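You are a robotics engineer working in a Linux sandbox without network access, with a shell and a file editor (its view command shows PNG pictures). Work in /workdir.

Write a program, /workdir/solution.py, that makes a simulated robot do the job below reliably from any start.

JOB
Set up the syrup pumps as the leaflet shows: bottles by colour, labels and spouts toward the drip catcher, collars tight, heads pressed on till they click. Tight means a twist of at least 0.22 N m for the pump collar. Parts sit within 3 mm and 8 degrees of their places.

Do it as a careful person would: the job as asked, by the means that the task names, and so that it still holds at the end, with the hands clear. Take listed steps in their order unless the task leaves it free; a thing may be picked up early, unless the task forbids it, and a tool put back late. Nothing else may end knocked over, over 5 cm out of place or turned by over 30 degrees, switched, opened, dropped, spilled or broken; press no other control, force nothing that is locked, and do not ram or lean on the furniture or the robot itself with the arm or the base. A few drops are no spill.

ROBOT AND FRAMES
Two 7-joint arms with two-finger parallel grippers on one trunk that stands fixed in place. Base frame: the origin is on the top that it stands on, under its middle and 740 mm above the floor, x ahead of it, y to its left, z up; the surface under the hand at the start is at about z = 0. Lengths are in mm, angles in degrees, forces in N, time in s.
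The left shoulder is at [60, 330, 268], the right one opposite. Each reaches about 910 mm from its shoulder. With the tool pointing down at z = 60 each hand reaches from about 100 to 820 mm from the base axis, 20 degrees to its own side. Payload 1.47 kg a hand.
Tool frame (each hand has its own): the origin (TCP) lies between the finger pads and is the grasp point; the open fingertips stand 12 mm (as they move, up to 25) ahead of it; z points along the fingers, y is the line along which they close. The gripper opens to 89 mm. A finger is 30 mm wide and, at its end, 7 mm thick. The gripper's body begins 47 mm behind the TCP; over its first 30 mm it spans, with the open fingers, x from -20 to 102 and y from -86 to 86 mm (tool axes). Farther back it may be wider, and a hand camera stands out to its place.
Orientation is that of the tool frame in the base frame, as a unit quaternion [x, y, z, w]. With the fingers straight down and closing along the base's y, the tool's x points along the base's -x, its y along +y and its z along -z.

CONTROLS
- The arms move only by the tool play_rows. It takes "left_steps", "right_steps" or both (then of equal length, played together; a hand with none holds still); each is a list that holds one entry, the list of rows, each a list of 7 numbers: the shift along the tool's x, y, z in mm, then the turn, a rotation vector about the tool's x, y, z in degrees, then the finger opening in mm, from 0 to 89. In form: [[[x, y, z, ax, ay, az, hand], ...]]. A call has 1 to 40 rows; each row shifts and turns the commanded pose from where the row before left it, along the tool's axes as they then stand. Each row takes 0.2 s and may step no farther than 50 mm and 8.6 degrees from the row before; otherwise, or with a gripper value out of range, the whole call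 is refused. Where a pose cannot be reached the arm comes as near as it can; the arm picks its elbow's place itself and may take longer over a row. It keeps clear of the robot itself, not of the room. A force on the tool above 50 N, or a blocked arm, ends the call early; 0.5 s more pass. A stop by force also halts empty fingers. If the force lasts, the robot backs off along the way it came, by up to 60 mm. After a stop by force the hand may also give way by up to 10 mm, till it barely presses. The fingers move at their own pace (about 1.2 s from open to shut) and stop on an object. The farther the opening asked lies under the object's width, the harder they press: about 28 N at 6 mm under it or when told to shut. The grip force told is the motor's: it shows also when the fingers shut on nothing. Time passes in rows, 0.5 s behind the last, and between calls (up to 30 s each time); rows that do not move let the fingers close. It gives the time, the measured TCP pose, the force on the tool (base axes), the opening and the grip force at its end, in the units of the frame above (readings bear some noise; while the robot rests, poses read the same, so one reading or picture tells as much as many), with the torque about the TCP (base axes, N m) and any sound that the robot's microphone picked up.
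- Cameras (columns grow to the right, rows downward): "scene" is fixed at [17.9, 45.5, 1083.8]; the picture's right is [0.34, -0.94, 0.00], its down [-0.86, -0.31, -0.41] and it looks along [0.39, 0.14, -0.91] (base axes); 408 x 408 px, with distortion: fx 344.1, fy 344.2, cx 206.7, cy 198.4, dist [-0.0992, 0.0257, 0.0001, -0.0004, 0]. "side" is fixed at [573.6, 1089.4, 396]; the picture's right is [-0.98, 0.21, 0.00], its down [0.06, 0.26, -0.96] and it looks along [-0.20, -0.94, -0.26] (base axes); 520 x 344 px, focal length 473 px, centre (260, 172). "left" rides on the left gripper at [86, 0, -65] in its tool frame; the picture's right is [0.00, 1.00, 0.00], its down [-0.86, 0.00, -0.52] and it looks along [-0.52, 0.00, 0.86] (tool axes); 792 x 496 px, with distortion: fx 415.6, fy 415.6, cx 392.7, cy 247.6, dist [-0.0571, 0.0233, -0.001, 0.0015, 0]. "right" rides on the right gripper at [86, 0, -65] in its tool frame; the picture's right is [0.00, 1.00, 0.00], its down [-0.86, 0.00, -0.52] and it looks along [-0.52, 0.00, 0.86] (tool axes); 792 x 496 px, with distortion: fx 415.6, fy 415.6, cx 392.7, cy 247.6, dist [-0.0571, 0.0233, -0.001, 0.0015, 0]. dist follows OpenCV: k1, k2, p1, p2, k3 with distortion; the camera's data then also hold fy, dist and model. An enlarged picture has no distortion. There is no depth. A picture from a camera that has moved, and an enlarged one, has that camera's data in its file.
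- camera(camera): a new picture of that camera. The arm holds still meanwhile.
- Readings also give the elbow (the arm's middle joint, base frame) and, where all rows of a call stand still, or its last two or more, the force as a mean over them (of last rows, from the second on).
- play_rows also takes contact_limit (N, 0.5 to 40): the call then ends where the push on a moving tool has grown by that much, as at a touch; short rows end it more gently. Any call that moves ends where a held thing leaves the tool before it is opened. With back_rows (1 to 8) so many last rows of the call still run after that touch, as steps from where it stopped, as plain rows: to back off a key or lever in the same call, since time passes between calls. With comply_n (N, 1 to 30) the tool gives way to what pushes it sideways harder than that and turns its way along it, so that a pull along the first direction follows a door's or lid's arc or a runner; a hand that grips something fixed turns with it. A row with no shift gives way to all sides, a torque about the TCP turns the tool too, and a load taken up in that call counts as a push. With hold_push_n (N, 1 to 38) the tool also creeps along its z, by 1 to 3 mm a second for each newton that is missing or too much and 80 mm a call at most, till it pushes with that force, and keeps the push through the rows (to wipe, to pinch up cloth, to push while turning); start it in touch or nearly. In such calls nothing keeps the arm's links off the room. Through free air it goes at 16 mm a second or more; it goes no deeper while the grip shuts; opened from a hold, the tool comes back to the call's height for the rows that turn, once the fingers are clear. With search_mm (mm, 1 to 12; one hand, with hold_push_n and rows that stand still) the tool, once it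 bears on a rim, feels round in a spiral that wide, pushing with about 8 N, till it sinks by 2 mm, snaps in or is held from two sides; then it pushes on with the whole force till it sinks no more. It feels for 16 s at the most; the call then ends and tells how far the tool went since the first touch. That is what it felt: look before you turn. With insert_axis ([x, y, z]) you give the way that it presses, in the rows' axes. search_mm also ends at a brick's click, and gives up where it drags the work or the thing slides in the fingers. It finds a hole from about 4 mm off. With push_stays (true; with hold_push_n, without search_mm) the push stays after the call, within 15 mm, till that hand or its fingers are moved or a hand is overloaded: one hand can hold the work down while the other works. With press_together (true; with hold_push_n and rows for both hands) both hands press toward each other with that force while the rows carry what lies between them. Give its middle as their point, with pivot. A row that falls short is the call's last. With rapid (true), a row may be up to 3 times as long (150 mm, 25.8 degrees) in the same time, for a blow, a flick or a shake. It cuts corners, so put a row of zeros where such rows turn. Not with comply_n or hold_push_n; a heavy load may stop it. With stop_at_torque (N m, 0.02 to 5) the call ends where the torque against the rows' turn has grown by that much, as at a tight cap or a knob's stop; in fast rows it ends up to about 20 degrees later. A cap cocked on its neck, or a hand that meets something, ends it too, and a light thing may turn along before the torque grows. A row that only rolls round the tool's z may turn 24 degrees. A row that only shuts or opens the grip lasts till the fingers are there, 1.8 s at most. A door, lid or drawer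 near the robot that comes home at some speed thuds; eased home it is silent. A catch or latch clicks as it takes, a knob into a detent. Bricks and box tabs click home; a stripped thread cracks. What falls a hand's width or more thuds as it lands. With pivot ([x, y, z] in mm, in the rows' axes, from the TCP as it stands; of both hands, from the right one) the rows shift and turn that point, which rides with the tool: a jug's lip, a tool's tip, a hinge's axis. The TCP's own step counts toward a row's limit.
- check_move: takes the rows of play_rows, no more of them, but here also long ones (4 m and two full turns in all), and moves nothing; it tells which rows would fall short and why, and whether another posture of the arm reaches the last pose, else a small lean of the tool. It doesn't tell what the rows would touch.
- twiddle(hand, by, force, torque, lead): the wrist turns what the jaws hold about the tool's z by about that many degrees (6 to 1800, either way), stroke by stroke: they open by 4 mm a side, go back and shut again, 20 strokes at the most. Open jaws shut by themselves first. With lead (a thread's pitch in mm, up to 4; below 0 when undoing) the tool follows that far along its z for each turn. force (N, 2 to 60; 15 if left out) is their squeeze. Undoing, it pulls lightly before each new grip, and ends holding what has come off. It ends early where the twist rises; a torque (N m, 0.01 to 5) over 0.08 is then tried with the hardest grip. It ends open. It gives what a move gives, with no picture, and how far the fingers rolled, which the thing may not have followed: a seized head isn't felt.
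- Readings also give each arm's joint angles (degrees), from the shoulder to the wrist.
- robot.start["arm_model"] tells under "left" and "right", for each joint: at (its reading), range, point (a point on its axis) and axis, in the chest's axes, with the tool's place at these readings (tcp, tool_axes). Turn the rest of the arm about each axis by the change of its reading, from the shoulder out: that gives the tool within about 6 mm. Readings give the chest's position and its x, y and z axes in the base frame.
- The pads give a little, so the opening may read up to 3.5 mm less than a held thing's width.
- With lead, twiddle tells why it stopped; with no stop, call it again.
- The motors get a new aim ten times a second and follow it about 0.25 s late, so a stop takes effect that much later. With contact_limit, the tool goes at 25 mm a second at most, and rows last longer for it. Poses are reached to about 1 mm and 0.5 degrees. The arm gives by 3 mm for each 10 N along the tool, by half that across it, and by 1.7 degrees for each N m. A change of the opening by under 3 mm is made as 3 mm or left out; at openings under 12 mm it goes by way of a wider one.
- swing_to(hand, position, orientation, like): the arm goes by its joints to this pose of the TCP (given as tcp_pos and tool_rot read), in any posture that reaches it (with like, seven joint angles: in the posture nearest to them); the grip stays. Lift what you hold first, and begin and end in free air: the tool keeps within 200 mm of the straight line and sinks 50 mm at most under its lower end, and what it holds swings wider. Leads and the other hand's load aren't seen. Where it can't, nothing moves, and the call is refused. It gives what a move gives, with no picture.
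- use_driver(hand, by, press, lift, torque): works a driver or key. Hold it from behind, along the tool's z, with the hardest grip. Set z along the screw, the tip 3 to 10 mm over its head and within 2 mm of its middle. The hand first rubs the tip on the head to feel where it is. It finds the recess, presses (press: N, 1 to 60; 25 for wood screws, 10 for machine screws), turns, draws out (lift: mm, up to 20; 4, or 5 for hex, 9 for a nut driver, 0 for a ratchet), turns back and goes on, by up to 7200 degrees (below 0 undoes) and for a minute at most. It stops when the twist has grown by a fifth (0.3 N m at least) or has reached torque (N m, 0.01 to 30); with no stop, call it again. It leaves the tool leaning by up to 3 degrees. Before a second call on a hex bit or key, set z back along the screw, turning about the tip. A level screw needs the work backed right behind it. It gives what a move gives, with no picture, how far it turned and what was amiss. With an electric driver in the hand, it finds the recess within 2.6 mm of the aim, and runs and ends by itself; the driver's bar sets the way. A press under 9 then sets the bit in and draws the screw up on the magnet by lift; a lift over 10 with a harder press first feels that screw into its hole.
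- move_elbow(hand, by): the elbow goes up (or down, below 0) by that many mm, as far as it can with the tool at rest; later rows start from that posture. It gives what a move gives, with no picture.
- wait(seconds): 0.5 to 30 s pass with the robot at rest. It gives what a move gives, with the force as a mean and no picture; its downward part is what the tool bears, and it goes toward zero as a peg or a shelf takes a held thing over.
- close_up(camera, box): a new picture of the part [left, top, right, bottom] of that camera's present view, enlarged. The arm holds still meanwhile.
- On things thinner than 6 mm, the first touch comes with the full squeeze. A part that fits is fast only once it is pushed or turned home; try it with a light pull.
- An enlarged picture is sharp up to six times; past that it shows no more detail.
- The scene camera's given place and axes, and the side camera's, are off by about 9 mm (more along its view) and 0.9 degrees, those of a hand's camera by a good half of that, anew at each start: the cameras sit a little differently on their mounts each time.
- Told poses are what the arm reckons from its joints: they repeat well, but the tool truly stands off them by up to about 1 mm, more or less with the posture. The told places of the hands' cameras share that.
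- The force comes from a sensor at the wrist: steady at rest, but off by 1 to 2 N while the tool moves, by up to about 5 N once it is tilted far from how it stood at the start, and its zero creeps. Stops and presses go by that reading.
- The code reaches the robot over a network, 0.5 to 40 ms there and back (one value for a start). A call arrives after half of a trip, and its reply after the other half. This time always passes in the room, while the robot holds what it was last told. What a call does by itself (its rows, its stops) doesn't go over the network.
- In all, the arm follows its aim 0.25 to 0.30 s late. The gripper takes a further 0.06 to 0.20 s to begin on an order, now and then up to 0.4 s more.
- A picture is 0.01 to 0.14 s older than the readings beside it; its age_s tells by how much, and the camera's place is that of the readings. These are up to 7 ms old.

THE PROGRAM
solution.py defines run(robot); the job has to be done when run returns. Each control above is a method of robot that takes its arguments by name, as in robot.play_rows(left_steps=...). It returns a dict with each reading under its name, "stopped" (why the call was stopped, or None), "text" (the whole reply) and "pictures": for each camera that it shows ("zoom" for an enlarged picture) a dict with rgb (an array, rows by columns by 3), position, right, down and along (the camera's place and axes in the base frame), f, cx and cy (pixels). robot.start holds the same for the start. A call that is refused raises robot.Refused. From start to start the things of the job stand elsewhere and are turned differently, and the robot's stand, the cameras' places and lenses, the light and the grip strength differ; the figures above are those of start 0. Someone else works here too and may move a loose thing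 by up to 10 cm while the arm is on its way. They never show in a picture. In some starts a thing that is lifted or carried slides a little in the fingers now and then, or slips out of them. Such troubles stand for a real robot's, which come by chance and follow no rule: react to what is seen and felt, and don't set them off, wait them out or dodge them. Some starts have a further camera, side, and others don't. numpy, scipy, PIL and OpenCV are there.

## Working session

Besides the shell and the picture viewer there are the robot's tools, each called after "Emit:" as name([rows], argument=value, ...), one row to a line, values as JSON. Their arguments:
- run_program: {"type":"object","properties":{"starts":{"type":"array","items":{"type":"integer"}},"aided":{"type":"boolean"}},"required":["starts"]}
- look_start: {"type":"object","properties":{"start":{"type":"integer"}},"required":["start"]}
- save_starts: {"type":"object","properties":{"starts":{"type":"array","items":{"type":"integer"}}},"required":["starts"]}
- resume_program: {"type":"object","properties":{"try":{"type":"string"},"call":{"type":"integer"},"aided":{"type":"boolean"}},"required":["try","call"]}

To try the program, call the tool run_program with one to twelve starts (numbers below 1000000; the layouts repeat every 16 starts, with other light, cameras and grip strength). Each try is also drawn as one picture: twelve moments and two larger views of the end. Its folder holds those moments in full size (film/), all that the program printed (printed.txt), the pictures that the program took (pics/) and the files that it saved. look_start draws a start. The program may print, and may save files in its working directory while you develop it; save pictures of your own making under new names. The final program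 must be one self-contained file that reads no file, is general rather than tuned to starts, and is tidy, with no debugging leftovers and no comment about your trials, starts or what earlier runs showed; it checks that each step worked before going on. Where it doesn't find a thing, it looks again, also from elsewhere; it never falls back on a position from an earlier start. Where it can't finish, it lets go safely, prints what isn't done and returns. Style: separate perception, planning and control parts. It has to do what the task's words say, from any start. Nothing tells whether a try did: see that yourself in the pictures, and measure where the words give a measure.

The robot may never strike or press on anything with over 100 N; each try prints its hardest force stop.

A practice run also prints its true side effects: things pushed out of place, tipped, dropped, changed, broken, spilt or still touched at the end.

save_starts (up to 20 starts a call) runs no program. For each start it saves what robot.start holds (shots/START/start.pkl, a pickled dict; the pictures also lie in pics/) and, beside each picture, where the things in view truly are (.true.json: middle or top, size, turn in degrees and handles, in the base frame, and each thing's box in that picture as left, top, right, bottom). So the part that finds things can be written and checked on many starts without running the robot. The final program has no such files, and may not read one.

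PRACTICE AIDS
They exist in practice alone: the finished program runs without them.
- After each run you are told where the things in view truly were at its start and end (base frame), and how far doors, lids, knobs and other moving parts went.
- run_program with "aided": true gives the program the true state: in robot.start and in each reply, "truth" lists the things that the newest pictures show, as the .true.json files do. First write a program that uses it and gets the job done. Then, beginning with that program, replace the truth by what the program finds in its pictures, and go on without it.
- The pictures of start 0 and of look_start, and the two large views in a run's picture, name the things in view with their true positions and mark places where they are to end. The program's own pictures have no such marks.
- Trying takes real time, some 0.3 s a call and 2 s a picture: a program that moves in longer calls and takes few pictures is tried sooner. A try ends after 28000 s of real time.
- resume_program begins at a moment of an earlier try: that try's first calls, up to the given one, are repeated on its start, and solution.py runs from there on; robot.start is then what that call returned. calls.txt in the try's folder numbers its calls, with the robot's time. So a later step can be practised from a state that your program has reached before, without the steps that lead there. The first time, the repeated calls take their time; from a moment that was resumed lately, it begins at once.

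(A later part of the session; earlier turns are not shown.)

```bash
cd /workdir; cat src/h_steps.py src/z_debug.py; cat x/p1.py x/p2.py x/p3.py
```

```text
# =============================================================================
# The job
# =============================================================================

THREAD_PITCH, COLLAR_TORQUE = 3.0, 0.3
PLAIN_COST, DETOUR_COSTS, MISHAP_COST = 24.0, {"left": 8.0, "right": 45.0}, 8.0
MOST_EFFORTS = 7
# Shifts and turns against the catcher's seat, each with the pace at which it is gone to.
CATCHER_WAY = (((-2, 1.5, 18, 8, 1.2), 10), ((-2, 1.5, 8.3, 8, 1.2), 2), ((0.7, 0, 8.3, 8, 1.2), 1),
               ((0.5, 0, 5.5, 8, 0), 1), ((0.3, -1, 5, 8, 0), 1))


class Job(Worker):
    """The leaflet's steps."""

    def __init__(self, robot):
        super().__init__(robot)
        self.fastened = set()       # slots
        self.mishaps = []           # the tool's poses at which something went wrong

    # ---- Choosing what to move, and how

    def direct_plans(self, part, pocket):
        bench = self.bench
        passed = [bench.caddy] if part.name == "catcher" else bench.stack(pocket)
        return plans("left", part, bench.place_of(part.name, pocket), pocket, self.obstacles(side="left"), passed)

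    def detours(self, part, pocket):
        """Ways to move a part to an open place, costed together with the way on from there to its slot."""
        spots, found = spare_places(part, self.obstacles()), []
        for rest in rests_for(part):
            standing = part.at(rest).standing
            headings = turns(0) if standing and hold_for(part).alike == ANY_TURN else turns(*FACES)
            places = [spot @ turn @ rest for spot in spots for turn in headings]
            onward = [min((plan.cost for plan in self.direct_plans(part.at(place), pocket)), default=np.inf)
                      + (0 if standing else PLAIN_COST) for place in places]
            for index in np.argsort(onward)[:3 if part.standing else 6]:
                found += [replace(plan, cost=0.5 * plan.cost + onward[index] + DETOUR_COSTS[side])
                          for side in DETOUR_COSTS if onward[index] < np.inf
                          for plan in plans(side, part, places[index], None, self.obstacles(side=side))[:8]]
        return found

    def first_possible(self, found):
        """The cheapest of the plans that its arm can carry out; that arm is then at work."""
        def cost(plan):
            return plan.cost + MISHAP_COST * sum(apart(mishap, tool) < 40 and np.allclose(mishap[:3, :3], tool[:3, :3], atol=0.3)
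                                                 for mishap in self.mishaps for tool in (plan.grasp, plan.release))

        for plan in sorted(found, key=cost)[:60]:
            self.use(plan.side)
            if (legs := way_of(plan, self.hand.aim, self.obstacles())) and self.hand.can_follow(*legs):
                NOTE("plan", plan.part, plan.side, HELD(plan), plan.pocket, plan.cost)
                return plan
            NOTE("not possible", plan.part, plan.side, HELD(plan), plan.cost, bool(legs))
        return None

    def choose(self, name):
        """The best way to fill a slot with a part of this kind, or else to move one to a better place.

        A part that blocks a slot comes first, then one that has fallen.
        """
        bench = self.bench
        parts = [part for part in bench.loose if part.name == name]
        parts = [part for part in parts if bench.pocket_under(part) is not None][:1] or parts
        for standing, pocket in itertools.product((False, True), bench.open_pockets(name)):
            fitting = [part for part in parts if part.standing == standing and part.colour in ("", bench.colours[pocket])]
            direct = [plan for part in fitting if part.label_turns == (0,)
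                      for plan in self.direct_plans(part, pocket)[:24]]
            if plan := self.first_possible([plan for plan in direct if plan.cost < PLAIN_COST]):
                return plan
            detours = [plan for part in fitting for plan in self.detours(part, pocket)]
            if plan := self.first_possible([plan for plan in direct if plan.cost >= PLAIN_COST] + detours):
                return plan
        raise Setback(f"no {name} is to be seen within reach")

    # ---- Putting a part into its slot

    def aim(self):
        """From one picture of the load and of what it goes onto, the place as the arm must take it.

        All that lies under the place is found as a whole; then, if it shows well, the part that takes the load.
        """
        plan, bench = self.plan, self.bench
        if plan.part.name in ("catcher", "bottle"):
            under, mate = [bench.caddy, *bench.placed.values()], bench.caddy
            spot, margin = mapped(plan.place, self.load.shape.points * (1, 1, 0)), 60
        else:
            under, mate = bench.stack(plan.pocket), bench.stack(plan.pocket)[:2][-1]
            spot, margin = np.vstack([part.points[part.points[:, 2] > 100] for part in under]), 12
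        view, whole = self.hand.look(np.vstack([self.carried.points, spot]), margin), joined("station", under)
        self.check_load(view)
        if not (match := self.sight(whole, (3, 3, 0, 0, 0, 1.5), view, under)).good(0.4):
            raise Setback("the caddy is not where it was")
        change = match.pose @ inverse(whole.pose)
        if (match := self.sight(mate.at(change @ mate.pose), (1, 1, 0, 0, 0, 0), view, [mate])).good(0.65, 35):
            change = match.pose @ inverse(mate.pose)
        return change @ plan.place

    def lower(self, place, limit, deeper=3.0):
        """Lowers the load onto the place till it touches; returns how far above it that was."""
        self.hand.feel(self.holding_at(raised(place, -deeper)), limit, 3.0)
        NOTE("lowered", untwist(inverse(place) @ self.carried.pose), self.hand.force)
        return self.carried.pose[2, 3] - place[2, 3]

    def put_catcher(self, place):
        """The tray's back wall leaves no room for a finger, so the catcher goes in tilted, a corner first."""
        flip = twist(about_z=180 * round(yaw_of(inverse(self.bench.caddy.pose) @ place) / 180))
        for step, pace in CATCHER_WAY:
            self.hand.move(self.holding_at(place @ flip @ twist(*step) @ flip), pace)
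        return True

    def put_bottle(self, place):
        self.hand.move(self.holding_at(raised(place, 29)), 6)
        if (above := self.lower(place, 4)) > 12:
            self.hand.press(8, 12, search_mm=3)
            above = self.lower(place, 4)
        return above < 4

    def put_body(self, place):
        self.hand.move(self.holding_at(raised(place, 118)), 6)
        return self.lower(place, 3) < 3

    def put_collar(self, place):
        self.hand.move(self.holding_at(raised(place, 68)), 6)
        return self.lower(raised(place, UNFASTENED["collar"]), 3, 1.0) < 6.5

    def put_spring(self, place):
        self.hand.move(self.holding_at(raised(place, 49)), 6)
        return self.lower(place, 3) < 4

    def put_head(self, place):
        self.hand.move(self.holding_at(raised(place, 24)), 6)
        if self.lower(place, 3) > 16.5:
            self.hand.press(8, 12, search_mm=3)
            NOTE("searched", untwist(inverse(place) @ self.carried.pose), self.hand.force, self.hand.reply["text"][:300])
        self.hand.press(13, 10)
        NOTE("pressed", untwist(inverse(place) @ self.carried.pose), self.hand.force)
        return self.carried.pose[2, 3] < place[2, 3] + UNFASTENED["head"] + 5

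    def put_in(self):
        """Puts the load into the slot under it and lets go. Returns the part."""
        name = self.load.name
        put = {"catcher": self.put_catcher, "bottle": self.put_bottle, "body": self.put_body,
               "collar": self.put_collar, "spring": self.put_spring, "head": self.put_head}[name]
        for _ in range(3):
            if put(place := self.aim()):
                return self.let_go(raised(place, UNFASTENED.get(name, 0.0)))
            self.hand.move(self.holding_at(raised(place, self.plan.hold.hover)), 10)
        raise Setback(f"the {name} does not go in")

    def see_seated(self, part):
        """Looks how a part sits that was left in the caddy; it counts as placed only if it sits right."""
        match = self.sight(part, (2, 2, 6, 0, 0, 0 if HOLDS[part.name].alike == ANY_TURN else 3))
        NOTE("placed", part.name, TRUE(part.name, part.pose[:, 3]))
        if not match.good(0.45):
            self.bench.astray.add(part.name)
            raise Setback(f"the {part.name} is not on its seat")
        part.pose = match.pose
        if part.name == "bottle" and (view := self.look_at_side(part, 0)):
            if shows_label(part.pose, [view], self.bench.things(part)) is False:
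                part.label_turns = FACES[1:]
        self.bench.note_seated()

    def nudge(self, catcher):
        """Drags the catcher with the shut fingertips, at the end that is farthest from its place in the tray."""
        place = self.bench.place_of("catcher", 1)
        place = place @ twist(about_z=180 * round(yaw_of(inverse(place) @ catcher.pose) / 180))
        spot, goal = max(((mapped(catcher.pose, end), mapped(place, end)) for end in lattice((-70, 70), [0], [CATCHER_TOP])),
                         key=lambda pair: length(pair[1][:2] - pair[0][:2]))
        tool = self.stand_over(spot + UP * fingertips_ahead(0), ANY_TURN, 0, 12, [catcher])
        self.hand.set_fingers(0)
        self.hand.feel(raised(tool, -10), 3, 3.0)
        self.hand.press(4, 14, (goal - spot)[:2])
        self.hand.asked = 89.0
        self.hand.move(raised(self.hand.aim, RETREAT), 8)
        catcher.pose = twist(*(goal - spot)) @ catcher.pose
        self.see_seated(catcher)

    def install(self, name):
        """Takes a part to its slot, or to a place from which it gets there better."""
        for part in self.bench.loose:
            if part.name == name == "catcher" and self.bench.pocket_under(part) is not None:
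                self.nudge(part)
                return
        plan = self.choose(name)
        self.take(plan)
        self.travel(self.holding_at(raised(plan.place, plan.hold.hover)))
        if plan.pocket is not None:
            self.see_seated(self.put_in())
            return
        self.check_load()
        if (part := self.set_down(plan.place)).standing and part.label_turns != (0,):
            self.use("left")
            self.read_label(part)

    # ---- Fastening

    def stand_over(self, point, azimuths, stroke, opening, passed):
        """Brings the hand above the point, upright and with room for the stroke; returns its pose at the point."""
        self.use("left")
        hand = self.hand
        hand.asked = opening
        for tool in stances(point, azimuths, stroke, opening, self.obstacles(*passed)):
            there = next(routes(hand.side, hand.aim, raised(tool, 45), opening, self.obstacles()), None)
            if there and hand.can_follow(there, [tool], line(tool, tool @ twist(about_z=-stroke))):
                hand.go(there)
                return tool
        raise Setback("the hand has no room above the caddy")

    def straddle(self, pocket, part, azimuths, stroke):
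        """Brings the open fingers down round a placed part."""
        hold = HOLDS[part.name]
        point = part.pose[:3, 3] + UP * (hold.height + 5 + fingertips_ahead(hold.width))
        tool = self.stand_over(point, azimuths, stroke, hold.width + 17, self.bench.stack(pocket))
        if not (match := self.sight(part, (3, 3, 0, 0, 0, 0))).good(0.45):
            raise Setback(f"the {part.name} is not where it was")
        tool[:2, 3] = match.pose[:2, 3]
        if self.hand.feel(tool, 6):
            raise Setback(f"the fingers met something beside the {part.name}")

    def is_down(self, part):
        """Looks at a placed collar or head, notes its turn and height, and tells whether it is all the way down."""
        seat_z, travel = SEATS_Z[part.name], UNFASTENED[part.name]
        midway = part.at(raised(part.pose, seat_z + travel / 2 - part.pose[2, 3]))
        match = self.sight(midway, (3, 3, travel, 0, 0, 7 if part.name == "head" else 0), within=[part])
        NOTE("fastened", TRUE(part.name, part.pose[:, 3]))
        if not match.good(0.45):
            raise Setback(f"the {part.name} is not where it was")
        down = match.pose[2, 3] < seat_z + 2.5
        part.pose = upright(*part.pose[:2, 3], seat_z if down else match.pose[2, 3], yaw_of(match.pose))
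        return down

    def fasten_collar(self, pocket):
        """Screws the collar down till it is tight. One that has jammed on the way is undone again."""
        collar = self.bench.placed["collar", pocket]
        self.straddle(pocket, collar, ANY_TURN, -100)
        hand = self.hand
        for _ in range(4):
            rolled, stopped = hand.screw(1440, COLLAR_TORQUE, THREAD_PITCH)
            if tight := rolled < 25 and "torque asked" in stopped:
                break
        hand.move(raised(hand.aim, RETREAT), 12)
        if not self.is_down(collar):
            sunk = max(SEATS_Z["collar"] + UNFASTENED["collar"] - collar.pose[2, 3], 0.0)
            self.straddle(pocket, collar, ANY_TURN, 100)
            hand.screw(-360 * sunk / THREAD_PITCH - 180, 1.5 * COLLAR_TORQUE, -THREAD_PITCH)
            hand.set_fingers(HOLDS["collar"].width + 12)
            collar.pose = raised(collar.pose, sunk)
            raise Setback("the collar does not go down")
        if not tight:
            raise Setback("the collar does not come tight")

    def turn_head(self, pocket, within):
        """Turns the head on its stem till the spout points over the catcher."""
        head, hold = self.bench.placed["head", pocket], HOLDS["head"]
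        for _ in range(5):
            if abs(astray := wrapped(yaw_of(self.bench.caddy.pose) - yaw_of(head.pose))) < within:
                return
            stroke = np.clip(astray, -95, 95)
            self.straddle(pocket, head, np.add(hold.turns, yaw_of(head.pose)), stroke)
            hand = self.hand
            hand.set_fingers(hold.width - 4)
            before = hand.pose
            hand.follow(line(hand.aim, hand.aim @ twist(about_z=-stroke), turn=4.0), stop_at_torque=0.15)
            hand.set_fingers(hold.width + 10)
            head.pose = head.pose @ twist(about_z=yaw_of(hand.pose @ inverse(before)))
            hand.move(raised(hand.aim, RETREAT), 12)
            self.is_down(head)
        raise Setback("the spout does not turn toward the catcher")

    def press_home(self, tool):
        """Presses down with the shut fingertips from about this pose, harder step by step, till something clicks."""
        hand = self.hand
        hand.set_fingers(0)
        hand.feel(raised(tool, -6), 4, 3.0)
        for _ in range(24):
            if "snap" in hand.heard or hand.force[2] > 46 or hand.pose[2, 3] < tool[2, 3] - 12:
                break
            astray = tool[:2, 3] - hand.pose[:2, 3]
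            hand.follow([twist(*0.7 * astray, -2.5 if hand.force[2] < 20 else -1.3) @ hand.aim])
        hand.move(raised(tool, 8), 4)
        hand.asked = 60.0
        hand.move(raised(tool, 45), 8)

    def fasten_head(self, pocket):
        """Turns the head right and presses it down till it clicks."""
        head = self.bench.placed["head", pocket]
        self.turn_head(pocket, 3.5)
        top = head.pose[:3, 3] + UP * (HEAD.height + fingertips_ahead(0))
        tool = self.stand_over(top, ANY_TURN, 0, 50, self.bench.stack(pocket))
        if not self.is_down(head):
            self.press_home(tool)
            if not self.is_down(head):
                raise Setback("the head does not click")
        self.turn_head(pocket, 5.5)

    # ---- The order of the work

    def steps_left(self):
        """The steps still to do, in the leaflet's order, each as a verb and a slot."""
        placed = self.bench.placed
        return ([("fasten", slot) for slot in placed if slot[0] in UNFASTENED and slot not in self.fastened]
                + [("put in", slot) for slot in SLOTS if slot not in placed])

    def do(self, verb, slot):
        if verb == "put in":
            self.install(slot[0])
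        else:
            (self.fasten_collar if slot[0] == "collar" else self.fasten_head)(slot[1])
            self.fastened.add(slot)

    def work(self, surveyed=False):
        """Goes through the steps. After each setback it takes stock anew; it gives up on a step that keeps failing."""
        efforts = collections.Counter()
        while self.steps_left() and efforts[progress := len(self.bench.placed) + len(self.fastened)] < MOST_EFFORTS:
            efforts[progress] += 1
            try:
                if not surveyed:
                    self.survey()
                    surveyed = True
                CHECKPOINT(self)
                NOTE("step", self.steps_left()[:1])
                for step in self.steps_left()[:1]:
                    self.do(*step)
            except Setback as setback:
                print(f"Setback: {setback}.")
                NOTE("SETBACK", setback)
                self.mishaps.append(self.hand.pose)
                self.back_off()
                surveyed = False


def run(robot):
    job = Job(robot)
    with contextlib.suppress(Setback):
        job.make_room()
    job.work()
    with contextlib.suppress(Setback):
        job.travel(home(job.hand.side))
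    left = [f"{verb} the {name}" + ("" if name == "catcher" else f" of pump {pocket + 1}")
            for verb, (name, pocket) in job.steps_left()]
    print("Not done: " + "; ".join(left) if left else "The pumps are set up.")


import pickle, time, traceback, copy
np.set_printoptions(precision=2, suppress=True, linewidth=200)
_log = open('log.txt', 'w', buffering=1)
def SAY(*a): print(*a, file=_log)
class Counting:
    "numbers the calls as calls.txt does"
    def __init__(s, robot, n=0): s._r, s.n, s.truth = robot, n, {}
    def __getattr__(s, name):
        a = getattr(s._r, name)
        if name in ('start', 'Refused'): return a
        def call(**kw):
            s.n += 1
            r = a(**kw); s.last = r
            return r
        return call
def LOG(hand, rows, options):
    r = hand.reply
    extra = {k: v for k, v in r.items() if not k.startswith(('left_', 'right_', 'chest', 'text', 'pictures', 'truth', 'time_s', 'left joints', 'right joints', 'stopped in', 'stops so')) and v is not None}
    if 'stopped' in extra: extra['stopped'] = extra['stopped'].split('; the commanded')[0].replace('the force on the tool ', '').replace('stopped in ', '').replace(' (left hand)', '').replace('changed by as much as was asked', 'touch')
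    SAY(f" #{hand.robot.n} {r['time_s']:.0f}s {hand.side[0]} {len(rows)}r {options or ''} at {hand.pose[:3,3]} F{hand.force} T{hand._reading('ft_torque')} op {hand.opening}/{r[hand.side+'_gripper_force']} J{[round(a) for a in r[hand.side+'_joint angles']]} {extra or ''}")
def CHECKED(hand, reply, poses):
    if 'every row is in reach' not in reply['text']:
        import re; m = re.search(r'row (\d+)', reply['text'])
        NOTE('cannot', len(poses), poses[min(int(m[1]), len(poses)) - 1][:3, 3].round() if m else '', reply['text'][:400].replace('\n', ' '))
def KEEP(hand, picture):
    tool = camera_pose(picture) @ inverse(hand.camera)
    p = {k: v for k, v in picture.items() if k != 'rgb'}
    p.update(truth=hand.robot.last.get('truth'), reading=hand.pose, load=_JOB[0].load and (_JOB[0].load.name, _JOB[0].load.pose.copy()))
    p.update(png=cv2.imencode('.png', picture['rgb'])[1], hand=hand.side, tool=tool, mount=hand.mount.error.copy(), opening=hand.opening)
    pickle.dump(p, open(f'v{hand.robot.n:03d}.pkl', 'wb'))
def _txt(a):
    if isinstance(a, Match): return f'[{a.pose[:3,3]} yaw {yaw_of(a.pose):.2f} tilt {tilt_of(a.pose):.1f} share {a.share:.2f} n {a.count}]'
    if isinstance(a, Thing): return f'<{a.name}{a.colour} {a.pose[:3,3].round(0)} {yaw_of(a.pose):.0f}' + ('>' if a.standing else f' tilt {tilt_of(a.pose):.0f} ax {heading(a.pose[:3,2]):.0f}>')
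    if isinstance(a, float): return f'{a:.2f}'
    if isinstance(a, (list, tuple)): return '(' + ' '.join(map(_txt, a)) + ')'
    return str(a)
_ROBOT, _JOB = [None], [None]
def NOTE(*a): SAY(f'  v{_ROBOT[0].n}', *map(_txt, a))
def TRUE(name, near=None):
    T = [(t['centre'], t['yaw'], t['tilt'], t['foot_top_z']) for t in _ROBOT[0].last.get('truth', []) if name in t['name']]
    return T if near is None else sorted(T, key=lambda t: length(np.array(t[0][:2]) - near[:2]))[:1]
SHAPES = dict(caddy=CADDY, catcher=CATCHER, bottle=BOTTLE, body=BODY, collar=COLLAR, spring=SPRING, head=HEAD, rack=RACK, wall=WALL, leaflet=LEAFLET, jar=JAR)
def _plain(o, memo):
    if isinstance(o, Shape):
        for k, v in SHAPES.items():
            if o is v: return ('@shape', k)
    if isinstance(o, Counting): return ('@robot',)
    if isinstance(o, Hold): return ('@hold', o in HOLDS.values(), [k for k, v in [*HOLDS.items(), *FALLEN_HOLDS.items()] if v is o][0])
    if isinstance(o, (list, tuple)): return type(o)(_plain(x, memo) for x in o)
    if isinstance(o, dict): return {k: _plain(v, memo) for k, v in o.items() if k not in ('pictures', 'truth', 'text', 'rgb')}
    if globals().get(type(o).__name__) is type(o) and hasattr(o, '__dict__'):
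        if id(o) in memo: return ('@ref', id(o))
        memo.add(id(o)); return ('@obj', type(o).__name__, _plain(o.__dict__, memo), id(o))
    return o
def _rich(o, memo):
    tag = o[0] if isinstance(o, tuple) and len(o) and isinstance(o[0], str) else ''
    if tag == '@shape': return SHAPES[o[1]]
    if tag == '@robot': return _ROBOT[0]
    if tag == '@hold': return (HOLDS if o[1] else FALLEN_HOLDS)[o[2]]
    if tag == '@ref': return memo[o[1]]
    if tag == '@obj':
        x = memo[o[3]] = object.__new__(globals()[o[1]]); x.__dict__.update(_rich(o[2], memo)); return x
    if isinstance(o, (list, tuple)): return type(o)(_rich(x, memo) for x in o)
    if isinstance(o, dict): return {k: _rich(v, memo) for k, v in o.items()}
    return o
def CHECKPOINT(job, *extra):
    n = _ROBOT[0].n
    pickle.dump(_plain(dict(n=n, job=job, extra=extra), set()), open(f'state{n:03d}.pkl', 'wb'))
    SAY('  == checkpoint', n)
def begin(robot):
    _ROBOT[0] = robot = Counting(robot); robot.last = robot.start
    if STATE is None: return Job(robot), None
    st = _rich(pickle.loads(STATE), {}); robot.n = st['n']; job = st['job']
    for h in (job.hand, job.idle): h.lens['rgb'] = np.zeros((496, 792, 3), np.uint8)
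    for k, v in Job(robot).__dict__.items() if 'left' in robot.start.get('pictures', {}) and 'right' in robot.start.get('pictures', {}) else (): job.__dict__.setdefault(k, v)
    return job, st['extra']
def script(job, extra):
    if extra is None: job.make_room()
    job.work(extra is not None)
    job.travel(home(job.hand.side))
def run(robot):
    job, extra = begin(robot); _JOB[0] = job
    try:
        script(job, extra)
        NOTE('END', job.steps_left()[:2], len(job.steps_left()))
    except Exception:
        SAY(traceback.format_exc()); raise
def HELD(plan): return f't{azimuth_and_lean(plan.held)[0]:.0f} l{slant_of(plan.held):.0f} {plan.held[:3,3].round()}' + ('' if plan.part.standing else f' pick s{slant_of(plan.grasp):.0f} r{roll_of(plan.side, plan.grasp):.0f} rel s{slant_of(plan.release):.0f} r{roll_of(plan.side, plan.release):.0f} {plan.place[:3,3].round()}')
"plans and routes for whole jobs, offline"
import sys; sys.path.insert(0,'/workdir')
import dev
from dev import *
dev.NOTE=lambda *a:None
SH=dict(caddy=CADDY,catcher=CATCHER,bottle=BOTTLE,body=BODY,collar=COLLAR,spring=SPRING,head=HEAD,rack=RACK,wall=WALL,leaflet=LEAFLET,jar=JAR)
dev.HELD=lambda p:0
class H:
    def can_follow(s,*a): return True
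def use(j,side):
    if side!=j.hand.side: j.hand.side=side; j.hand.aim=home(side)
Job.use=use
for st in map(int,sys.argv[1:]):
    B=L(f'v/bench{st}.pkl'); j=object.__new__(Job); b=j.bench=Bench(); j.hand=H(); j.hand.side='left'; j.mishaps=[]; j.hand.aim=SURVEYS[0][-1]; t0=time.time()
    b.colours=LEAFLET_COLOURS; b.caddy=Thing('caddy',CADDY,B['caddy']); b.loose=[Thing(n,SH[n],p,c) for n,p,c in B['loose']]; b.fixtures=[Thing(n,SH[n],p) for n,p in B['fix']]
    for t in b.loose:
        tt=sorted([u for u in B['T'] if t.name in u['name']],key=lambda u:length(t.pose[:2,3]-u['centre'][:2]))[0]
        if t.name=='bottle': t.pose=upright(*t.pose[:3,3],tt['yaw'])
    out=[]
    while len(b.placed)<16 and len(out)<24:
        name=[s for s in SLOTS if s not in b.placed][0][0]
        try: plan=j.choose(name)
        except Setback as e: out.append(f'{name}:NONE'); break
        j.hand.aim=way_of(plan,j.hand.aim,j.obstacles())[-1][-1]; b.loose.remove(plan.part)
        if plan.pocket is None: b.loose.append(plan.part.at(plan.place))
        else: b.placed[name,plan.pocket]=plan.part.at(plan.place)
        out.append(f'{name[:2]}{plan.cost:.0f}'+(f'/L{l}' if (l:=round(180-tilt_of(plan.held))) else '')+('/R' if plan.side=='right' else '')+(f'/STAGE{plan.place[:2,3].round()}' if plan.pocket is None else ''))
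        if name=='collar' and not stances(plan.place[:3,3]+UP*41,ANY_TURN,-100,54,j.obstacles(*b.stack(plan.pocket))): out.append('NOSTANCE')
    print(st,*out,f'{time.time()-t0:.0f}s',flush=True)
import sys; sys.path.insert(0,'/workdir')
import dev
from dev import *
SH=dict(caddy=CADDY,catcher=CATCHER,bottle=BOTTLE,body=BODY,collar=COLLAR,spring=SPRING,head=HEAD,rack=RACK,wall=WALL,leaflet=LEAFLET,jar=JAR)
def bench(st):
    B=L(f'v/bench{st}.pkl'); b=Bench()
    b.colours=LEAFLET_COLOURS; b.caddy=Thing('caddy',CADDY,B['caddy']); b.loose=[Thing(n,SH[n],p,c) for n,p,c in B['loose']]; b.fixtures=[Thing(n,SH[n],p) for n,p in B['fix']]
    for t in b.loose:
        tt=sorted([u for u in B['T'] if t.name in u['name']],key=lambda u:length(t.pose[:2,3]-u['centre'][:2]))[0]
        if t.name=='bottle': t.pose=upright(*t.pose[:3,3],tt['yaw'])
    return b
def info(side,t,turn,lean,others,op,up):
    g=grasp_pose(t,turn,lean); w=[g,raised(g,up)]
    return f'{side[0]} t{turn} l{lean} st {stretch(side,w[0]):.0f}/{stretch(side,w[1]):.0f} roll {roll_of(side,g):.0f} '+' '.join(f'{o.name}{c:.0f}' for o in others if o is not t and (c:=clearance(w,op,[o]))<15)
if __name__=='__main__':
    b=bench(2); c=[t for t in b.loose if t.name=='catcher'][0]; O=b.things(b.caddy)+ROBOT
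    print(c.pose[:3,3],b.place_of('catcher',1)[:3,3],yaw_of(b.caddy.pose))
    for side in SIDE_COSTS:
        for turn in (0,180): print(info(side,c,turn,0,O,66,75),'|',info(side,c.at(b.place_of('catcher',1)),turn,0,O,60,60))
    b=bench(6); c=max([t for t in b.loose if t.name=='bottle'],key=lambda t:t.pose[0,3]); O=b.things()+ROBOT; print(c.pose[:3,3],yaw_of(c.pose),c.colour)
    for turn in FACES:
        for lean in (0,12,24,34,-12,-24,-34):
            if stretch('left',grasp_pose(c,turn,lean))<680: print(info('left',c,turn,lean,O,70,75))
"offline: plans for fallen parts. p3.py START KIND N"
import sys; sys.path.insert(0,'/workdir'); sys.path.insert(0,'/workdir/x')
import dev
from dev import *
from p2 import bench
NP=[0]
def note(*a):
    if a[0]=='not possible':
        NP[0]+=1
        if len(sys.argv)>4: print(a[2:])
dev.NOTE=note
dev.HELD=lambda p:f'pick s{slant_of(p.grasp):.0f} r{roll_of(p.side,p.grasp):.0f} rel s{slant_of(p.release):.0f} r{roll_of(p.side,p.release):.0f} {p.pocket}'
class H:
    def can_follow(s,*a): return True
def use(j,side):
    if side!=j.hand.side: j.hand.side=side; j.hand.aim=home(side)
Job.use=use
rng=np.random.default_rng(int(sys.argv[1]))
for name in sys.argv[2].split(','):
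  for k in range(int(sys.argv[3])):
    j=object.__new__(Job); b=j.bench=bench(int(sys.argv[1])); j.hand=H(); j.hand.side='left'; j.hand.aim=SURVEYS[0][-1]; j.mishaps=[]; t0=time.time()
    for n,p in SLOTS:
        if n==name: break
        part=[t for t in b.loose if t.name==n and t.colour in('',b.colours[p])][0]; b.loose.remove(part); b.placed[n,p]=part.at(b.place_of(n,p))
    part=[t for t in b.loose if t.name==name][0]; b.loose.remove(part); rest=FALLEN[name][k%len(FALLEN[name])].rest
    while True:
        u=rng.random(); xy=part.middle[:2]*u+b.caddy.middle[:2]*(1-u)+rng.normal(0,50,2)
        f=part.at(upright(*xy,0,rng.uniform(0,360))@rest)
        if gap(f,b.things()+ROBOT,20)>5: break
    if name=='bottle': f.label_turns=FACES
    b.loose.append(f); out=[]; n0=len(b.placed)
    for _ in range(4):
        try: plan=j.choose(name)
        except Setback: out.append('NONE'); break
        if plan.part is not f: out.append('OTHER'); break
        out.append(f'{plan.side[0]} c{plan.cost:.0f} pick s{slant_of(plan.grasp):.0f} r{roll_of(plan.side,plan.grasp):.0f} rel s{slant_of(plan.release):.0f} r{roll_of(plan.side,plan.release):.0f} '+(f'slot{plan.pocket}' if plan.pocket is not None else f'tilt{tilt_of(plan.place):.0f}')+' |')
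        if plan.pocket is not None: break
        f.pose=plan.place
        if f.standing: break
    print(name,xy.round(),f'tilt{tilt_of(rest):.0f}',*out,f'{time.time()-t0:.0f}s np{NP[0]}',flush=True); NP[0]=0
```

```bash
cd /workdir; cat src/d_survey.py; (timeout 500 python3 x/p1.py 4 5 > v/p1a.txt 2>&1 &) ; (timeout 500 python3 x/p1.py 6 13 > v/p1b.txt 2>&1 &); sleep 1
```

```text
def line_with_ends(half):
    """The outline of a lone straight edge; an edge that runs on beyond its ends matches it badly."""
    ends = [samples(between((side * (half + 10), 0, 0), (side * (half + 100), 0, 0), 6), (1, 0, 0), 0)
            for side in (-1, 1)]
    return np.vstack([samples(between((-half, 0, 0), (half, 0, 0), 6), (0, 1, 0), 0), *ends])


def turns(*angles):
    return tuple(twist(about_z=angle) for angle in angles)


@dataclass(frozen=True)
class Sought:
    """How a kind of thing is searched for on the chart and then confirmed in the views."""
    shape: Shape
    level: float
    step: float                     # of the chart
    yaws: tuple                     # tried on the chart
    spread: tuple                   # tried in the views
    share: float                    # of its edge samples that must show there
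    guesses: tuple = turns(0)       # poses that the chart cannot tell apart
    outline: np.ndarray = None      # if not that of the shape's top
    rest: np.ndarray = field(default_factory=twist)

    def candidates(self, views, foot, most):
        outline = top_outline(Posed(self.shape, self.rest), self.level) if self.outline is None else self.outline
        poses = Chart(views, self.step).search(outline, foot + self.level, self.yaws, most)
        return [raised(pose, foot) @ self.rest for pose in poses]


SOUGHT = {
    "leaflet": Sought(LEAFLET, 5.0, 4.0, range(0, 180, 2), (25, 6, 0, 0, 0, 1.5), 0.8, turns(0, 180),
                      line_with_ends(210)),
    "jar": Sought(JAR, 0.0, 4.0, (0,), (10, 10, 0, 0, 0, 0), 0.56, outline=samples(spokes(40) * 50, spokes(40), 0)),
    "caddy": Sought(CADDY, CADDY_TOP, 4.0, range(0, 360, 3), (6, 6, 0, 0, 0, 3), 0.55),
    "rack": Sought(RACK, RACK_TOP, 4.0, range(0, 180, 3), (6, 5, 0, 0, 0, 3), 0.55),
    "bottle": Sought(BOTTLE, NECK_Z - 1, 1.5, (0,), (2, 2, 0, 0, 0, 17), 0.5, turns(0, 30, 60)),
    "catcher": Sought(CATCHER, CATCHER_TOP, 2.5, range(0, 180, 3), (4.2, 3, 0, 0, 0, 2.5), 0.55),
    "head": Sought(HEAD, 25.0, 2.0, range(0, 360, 10), (3, 3, 0, 0, 0, 8), 0.5),
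    "collar": Sought(COLLAR, 19.4, 1.5, (0,), (2, 2, 0, 0, 0, 0), 0.55),
    "spring": Sought(SPRING, 21.0, 1.5, (0,), (2, 2, 0, 0, 0, 0), 0.5),
}

# The ways in which a part comes to rest after a fall.
FALLEN = {
    "catcher": [],
    "bottle": [Sought(BOTTLE, 46.0, 2.5, range(0, 180, 5), (4, 4, 0, 0, 0, 4), 0.55,
                      (twist(), twist(z=SHOULDER_Z, about_x=180)), rest=resting(BOTTLE, 90))],
    "body": [Sought(BODY, 12.0, 1.5, range(0, 360, 3), (4, 4, 0, 0, 0, 3), 0.5, rest=resting(BODY, 84.6))],
    "collar": [Sought(COLLAR, 19.4, 1.5, (0,), (2, 2, 0, 0, 0, 0), 0.55, rest=resting(COLLAR, 180)),
               Sought(COLLAR, 20.0, 1.5, range(0, 180, 10), (3, 3, 0, 0, 0, 8), 0.55,
                      (twist(), twist(z=COLLAR.height, about_x=180)), rest=resting(COLLAR, 90))],
    "spring": [Sought(SPRING, 10.3, 1.5, range(0, 180, 10), (3, 3, 0, 0, 0, 10), 0.55, rest=resting(SPRING, 90))],
    "head": [Sought(HEAD, 6.0, 2.0, range(0, 360, 10), (3, 3, 0, 0, 0, 8), 0.55, rest=resting(HEAD, 180)),
             *(Sought(HEAD, 10.0, 2.0, range(0, 360, 10), (3, 3, 0, 0, 0, 8), 0.55,
                      rest=resting(HEAD, 78.7, rolled)) for rolled in (12, 168))],
}


def best_views(views, thing, others, most):
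    """The views that show the thing best: much of it, and from near by."""
    points = mapped(thing.pose, thing.shape.points[::max(1, len(thing.shape.points) // 40)])
    points = points[points[:, 2] >= np.median(points[:, 2])]
    worth = np.array([view.sees(points, others).mean() ** 2 / length(view.eye - thing.middle) for view in views])
    return [views[index] for index in np.argsort(-worth)[:most] if worth[index] > 0]


def slots_astray(catcher, views, others):
    """By how many slots the catcher's row of slots in the views is shifted against its pose."""
    shifts = np.arange(-3, 4)
    xs = SLOTS_X[0] + np.arange(shifts[0], len(SLOTS_X) + shifts[-1]) * SLOT_PITCH
    points, votes = mapped(catcher.pose, lattice(xs, (-8, 8, -17.6, 17.6), [CATCHER_TOP + 0.5])), np.zeros(len(xs))
    for view in views:
        seen = view.sees(points, others).reshape(-1, 4).all(1)
        tones = np.log(read_pixels(view.rgb, view.project(points)).mean(1) + 4).reshape(-1, 4)
        darker = tones[:, 2:].min(1) - tones[:, :2].max(1)
        if seen.any() and (usual := np.median(darker[seen])) > 0.1:
            votes += seen * (np.clip(darker / usual, 0, 1) - 0.4)
    return shifts[np.argmax(np.convolve(votes, np.ones(len(SLOTS_X)), "valid") - 0.1 * np.abs(shifts))]


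def locate(thing, views, spread, others):
    """The thing's match near its pose; the spread counts along level axes."""
    match = fit(thing, views, spread, others=others, axes=thing.pose if thing.standing else twist(*thing.middle))
    if thing.name == "catcher" and (astray := slots_astray(thing.at(match.pose), views, others)):
        return fit(thing.at(match.pose @ twist(x=astray * SLOT_PITCH)), views, np.minimum(spread, 1), others=others)
    return match


def confirm(thing, views, spread, others, guesses=turns(0)):
    """The thing's best match near its pose, in the views that show it best."""
    near = best_views(views, thing, others, 4)
    return max((locate(thing.at(thing.pose @ guess), near, spread, others) for guess in guesses),
               key=lambda match: match.share)


def overlaps(thing, others):
    """Whether the thing would stand in the room that another takes up."""
    points = mapped(thing.pose, (thing.shape.points + thing.shape.middle) / 2)
    return any(other.distance(points).min() < 0 for other in others
               if length(other.middle - thing.middle) < other.shape.radius + thing.shape.radius)


def sightings(name, sought, count, views, others, foot=0.0):
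    """The good matches of what is sought on the foot's level, clear of the others; count is how many are expected."""
    good, tried = [], 0
    for pose in sought.candidates(views, foot, 24):
        thing = Thing(name, sought.shape, pose)
        if not overlaps(thing, others):
            match, tried = confirm(thing, views, sought.spread, others, sought.guesses), tried + 1
            if match.good(sought.share) and not overlaps(thing.at(match.pose), others):
                good.append(match)
        if tried >= count + 2 and len(good) >= count:
            break
    NOTE(name, tried, good)
    return good


def clearest(name, shape, matches, count):
    """Up to so many things at the best of the matches, no two in one place."""
    found = []
    for match in sorted(matches, key=lambda match: -match.share):
        thing = Thing(name, shape, match.pose)
        if len(found) < count and not overlaps(thing, found):
            found.append(thing)
    return found


def find(name, count, views, others, foot=0.0):
    return clearest(name, SOUGHT[name].shape, sightings(name, SOUGHT[name], count, views, others, foot), count)


def bodies_in(rack, views, others):
    """The good matches of bodies that hang in the rack."""
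    hung = [Thing("body", BODY, rack.pose @ twist(x, 0, RACK_TOP - FLANGE_Z)) for x in RACK_X]
    matches = [confirm(body, views, (3, 3, 0, 0, 0, 0), [rack, *others]) for body in hung]
    NOTE("bodies", [round(match.share, 2) for match in matches])
    return [match for match in matches if match.good()]


HUES = {"red": 0.0, "orange": 30.0, "green": 130.0}


def colours_on(views, pose, patch, normal, others):
    """For each view that shows a flat patch, given in the pose's frame: its colours, and how large it shows."""
    points, normal = mapped(pose, patch), pose[:3, :3] @ normal
    for view in views:
        sight = view.eye - points.mean(0)
        if (facing := unit(sight) @ normal) > 0.15 and view.sees(points, others).mean() > 0.9:
            yield read_pixels(view.rgb, view.project(points)) + 4.0, facing * 400 / length(sight)


def hue_of(views, pose, patch, normal, others):
    """The patch's hue, or None where no view shows it."""
    tints = [size * (colours / colours.sum(1, keepdims=True)).mean(0) @ np.exp(2j * np.pi * np.arange(3) / 3)
             for colours, size in colours_on(views, pose, patch, normal, others)]
    return float(np.angle(sum(tints), deg=True)) if tints else None


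def name_hues(hues, names):
    """Deals out the colours' names to the hues, each at most once."""
    return min(itertools.permutations(names, len(hues)),
               key=lambda order: sum(wrapped(hue - HUES[name]) ** 2 for hue, name in zip(hues, order)))


TAGS = [lattice(x + spaced(-24, 24, 4), [-2.6], (20, 24, 28)) for x in POCKETS_X]
LABEL_PATCHES = np.array([lattice((-14, -12, 12, 14), [-25.2], (72, 76, 80, 84)),     # paper beside the label's dot
                          lattice((-3, -1, 1, 3), [-25.2], (74, 76, 78, 80)),         # the dot
                          lattice((-12, -4, 4, 12), [-25.2], (94, 96, 98, 100))])     # the bottle above the label
FACES = (0, 90, 180, 270)


def pocket_colours(caddy, views, others):
    """The colours of the pockets' tags, or None where the views leave them open."""
    hues = [hue_of(views, caddy.pose, tag, (0, -1, 0), others) for tag in TAGS]
    NOTE("tags", hues)
    return None if None in hues else name_hues(hues, HUES)


def hue_of_bottle(bottle, views):
    """The hue of the side that lies uppermost."""
    if bottle.standing:
        return hue_of(views, bottle.pose, spokes(16) * 19 + UP * SHOULDER_Z, UP, []) or 0.0
    up = bottle.pose[2, :3]
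    return hue_of(views, bottle.pose, lattice([0], spaced(-16, 16, 4), (95, 99)) + 25.2 * up, up, []) or 0.0


def shows_label(pose, views, others):
    """Whether the -y side of a bottle at this pose bears the label; None where no view shows that side."""
    shown = list(colours_on(views, pose, LABEL_PATCHES.reshape(-1, 3), (0, -1, 0), others))
    if not shown or max(size for _, size in shown) < 0.2:
        return None
    pale = np.log([np.median(colours.min(1).reshape(3, -1), axis=1) for colours, _ in shown])
    NOTE("label", yaw_of(pose), np.average(pale[:, 0] - pale[:, 1:].max(1), weights=[size ** 2 for _, size in shown]))
    return bool(np.average(pale[:, 0] - pale[:, 1:].max(1), weights=[size ** 2 for _, size in shown]) > 0.4)


def narrow_label(bottle, views, others):
    """Strikes out the sides that the views show bare. Once one side is left, it becomes the bottle's -y side."""
    shown = {turn: shows_label(bottle.pose @ twist(about_z=turn), views, others) for turn in bottle.label_turns}
    left = [turn for turn in shown if shown[turn]] or [turn for turn in shown if shown[turn] is None] or FACES
    if len(left) == 1:
        bottle.pose, left = bottle.pose @ twist(about_z=left[0]), [0]
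    bottle.label_turns = tuple(left)


# =============================================================================
# Perception: what stands where on the table
# =============================================================================

SHOULDERS = {"left": np.array([60.0, 330.0, 268.0]), "right": np.array([60.0, -330.0, 268.0])}
TRUNK = [Thing("post", POST, np.eye(4)), Thing("mast", MAST, twist(-5, 0, 105, about_y=-13))]
ROBOT = [*TRUNK, *(Thing("arm", ARM_FOOT, upright(*shoulder[:2])) for shoulder in SHOULDERS.values())]

SEATS_Z = {"bottle": POCKET_FLOOR, "body": POCKET_FLOOR + NECK_Z - FLANGE_Z, "collar": 125.0, "spring": 144.6,
           "head": 170.0}
UNFASTENED = {"collar": 9.0, "head": 6.0}       # how much higher these rest till they are screwed or pressed down
SLOTS = [("catcher", 1), *itertools.product(SEATS_Z, (1, 0, 2))]


def seat(name, pocket):
    """A part's place in the caddy's frame."""
    if name == "catcher":
        return upright(0, TRAY_Y, TRAY_FLOOR)
    return upright(POCKETS_X[pocket], POCKET_Y, SEATS_Z[name])


class Bench:
    """What is known to be on the table. Placed parts are kept by their slot, a name and a pocket."""

    def __init__(self):
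        self.caddy, self.loose, self.fixtures, self.placed = None, [], [], {}
        self.colours = None     # of the pockets
        self.astray = set()     # the kinds of parts of which one may have fallen

    def things(self, *without):
        """All that takes up room, but for these."""
        known = [self.caddy, *self.placed.values(), *self.loose, *self.fixtures]
        return [thing for thing in known if thing is not None and thing not in without]

    def place_of(self, name, pocket):
        return self.caddy.pose @ seat(name, pocket)

    def stack(self, pocket):
        return [part for (name, where), part in self.placed.items() if where == pocket and name != "catcher"]

    def open_pockets(self, name):
        return [pocket for kind, pocket in SLOTS if kind == name and (kind, pocket) not in self.placed]

    def missing(self):
        return [name for name in PARTS if sum(part.name == name for part in self.loose) < len(self.open_pockets(name))]

    def pocket_under(self, part):
        """The open pocket in or over which a loose part stands, or None."""
        return next((pocket for pocket in self.open_pockets(part.name)
                     if part.standing and apart(part.pose, self.place_of(part.name, pocket)) < 20), None)

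    def sits(self, part, pocket):
        """Whether a part that stands over the pocket is the right one, and is down on its seat."""
        offset = inverse(self.place_of(part.name, pocket)) @ part.pose
        if part.name == "bottle" and not (part.colour == self.colours[pocket] and part.label_turns == (0,)
                                          and abs(yaw_of(offset)) < 8):
            return False
        return length(offset[:2, 3]) < 5 and -3 < offset[2, 3] < UNFASTENED.get(part.name, 0.0) + 2.7

    def note_seated(self):
        """Counts the loose parts that sit on their seats as placed."""
        for part in list(self.loose):
            if (pocket := self.pocket_under(part)) is not None and self.sits(part, pocket):
                self.loose.remove(part)
                rest = raised(self.place_of(part.name, pocket), UNFASTENED.get(part.name, 0.0))
                self.placed[part.name, pocket] = part.at(upright(*rest[:3, 3], yaw_of(part.pose)))

    def move_station(self, pose):
        change = pose @ inverse(self.caddy.pose)
        for part in (self.caddy, *self.placed.values()):
            part.pose = change @ part.pose

    def find_caddy(self, views):
        """Finds the caddy, and with it how the camera sits. Tells whether it did."""
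        for pose in SOUGHT["caddy"].candidates(views, 0.0, 4):
            caddy = Thing("caddy", CADDY, pose)
            views[0].mount.error = np.zeros(6)
            match = calibrate(views[0].mount, best_views(views, caddy, [], 6), caddy, 18.0)
            NOTE("caddy", match, views[0].mount.error)
            if match.good(0.72):
                self.caddy = caddy.at(upright(*match.pose[:2, 3], 0, yaw_of(match.pose)))
                return True
        return False

    def find_station(self, views):
        """Finds the caddy anew, with whatever is in it. Tells whether it did."""
        station = joined("station", [self.caddy, *self.placed.values()])
        best = confirm(station, views, (5, 5, 0, 0, 0, 2), ROBOT)
        if not best.good(0.55):
            guesses = SOUGHT["caddy"].candidates(views, 0.0, 4)
            guesses += [catcher.pose @ twist(about_z=turn) @ twist(y=-TRAY_Y, z=-TRAY_FLOOR) for turn in (0, 180)
                        for catcher in find("catcher", 1, views, ROBOT, TRAY_FLOOR)]
            best = max([best, *(confirm(station.at(pose), views, (6, 6, 0, 0, 0, 3), ROBOT) for pose in guesses)],
                       key=lambda match: match.share)
        NOTE("station", best)
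        if best.good(0.45):
            self.move_station(best.pose)
        return best.good(0.45)

    def find_fixtures(self, views):
        """Finds what is not to be moved; returns the matches of the bodies in the rack."""
        self.fixtures = [thing for thing in self.fixtures if thing.name != "rack"]
        if not any(thing.name == "wall" for thing in self.fixtures):
            self.fixtures = find("leaflet", 1, views, [self.caddy, *ROBOT])
            self.fixtures += [Thing("wall", WALL, leaflet.pose) for leaflet in self.fixtures]
            self.fixtures += find("jar", 1, views, self.things() + ROBOT)
        racks = {rack: bodies_in(rack, views, self.things()) for rack in find("rack", 2, views, self.things() + ROBOT)}
        if not racks:
            return []
        self.fixtures.append(max(racks, key=lambda rack: len(racks[rack])))
        return racks[self.fixtures[-1]]

    def strays(self, name, views):
        """The good matches of parts that have fallen: onto the table, onto the catcher, or onto an open seat."""
        others = self.things() + ROBOT
        matches = [match for sought in FALLEN[name] for match in sightings(name, sought, 1, views, others)]
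        if name in ("collar", "spring", "head") and not self.open_pockets("catcher"):
            matches += [match for sought in (SOUGHT[name], *FALLEN[name]) for match
                        in sightings(name, sought, 1, views, others, TRAY_FLOOR + CATCHER_TOP)
                        if self.placed["catcher", 1].distance(match.pose[None, :3, 3])[0] < 30]
        for pocket in self.open_pockets(name):
            part = Thing(name, PARTS[name], raised(self.place_of(name, pocket), UNFASTENED.get(name, 0.0) + 4))
            guesses = turns(*range(0, 360, 15)) if name == "head" else turns(0)
            match = confirm(part, views, (3, 3, 6, 0, 0, 8 if name == "head" else 0), others, guesses)
            NOTE("on its seat", name, pocket, match)
            matches += [match] * match.good(0.6)
        return matches

    def take_stock(self, views):
        """Finds the fixtures and all loose parts, the large ones first."""
        self.loose = []
        hung = self.find_fixtures(views)
        for name in ("body", "bottle", "catcher", "head", "collar", "spring"):
            if count := len(self.open_pockets(name)):
                matches = hung if name == "body" else sightings(name, SOUGHT[name], count, views, self.things() + ROBOT)
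                matches += self.strays(name, views) if name in self.astray else []
                self.loose += clearest(name, PARTS[name], matches, count)
        bottles = [part for part in self.loose if part.name == "bottle"]
        colours = set(HUES) - {part.colour for part in self.placed.values()}
        for bottle, colour in zip(bottles, name_hues([hue_of_bottle(bottle, views) for bottle in bottles], colours)):
            bottle.colour, bottle.label_turns = colour, FACES
        NOTE("stock", self.loose, self.fixtures)
```

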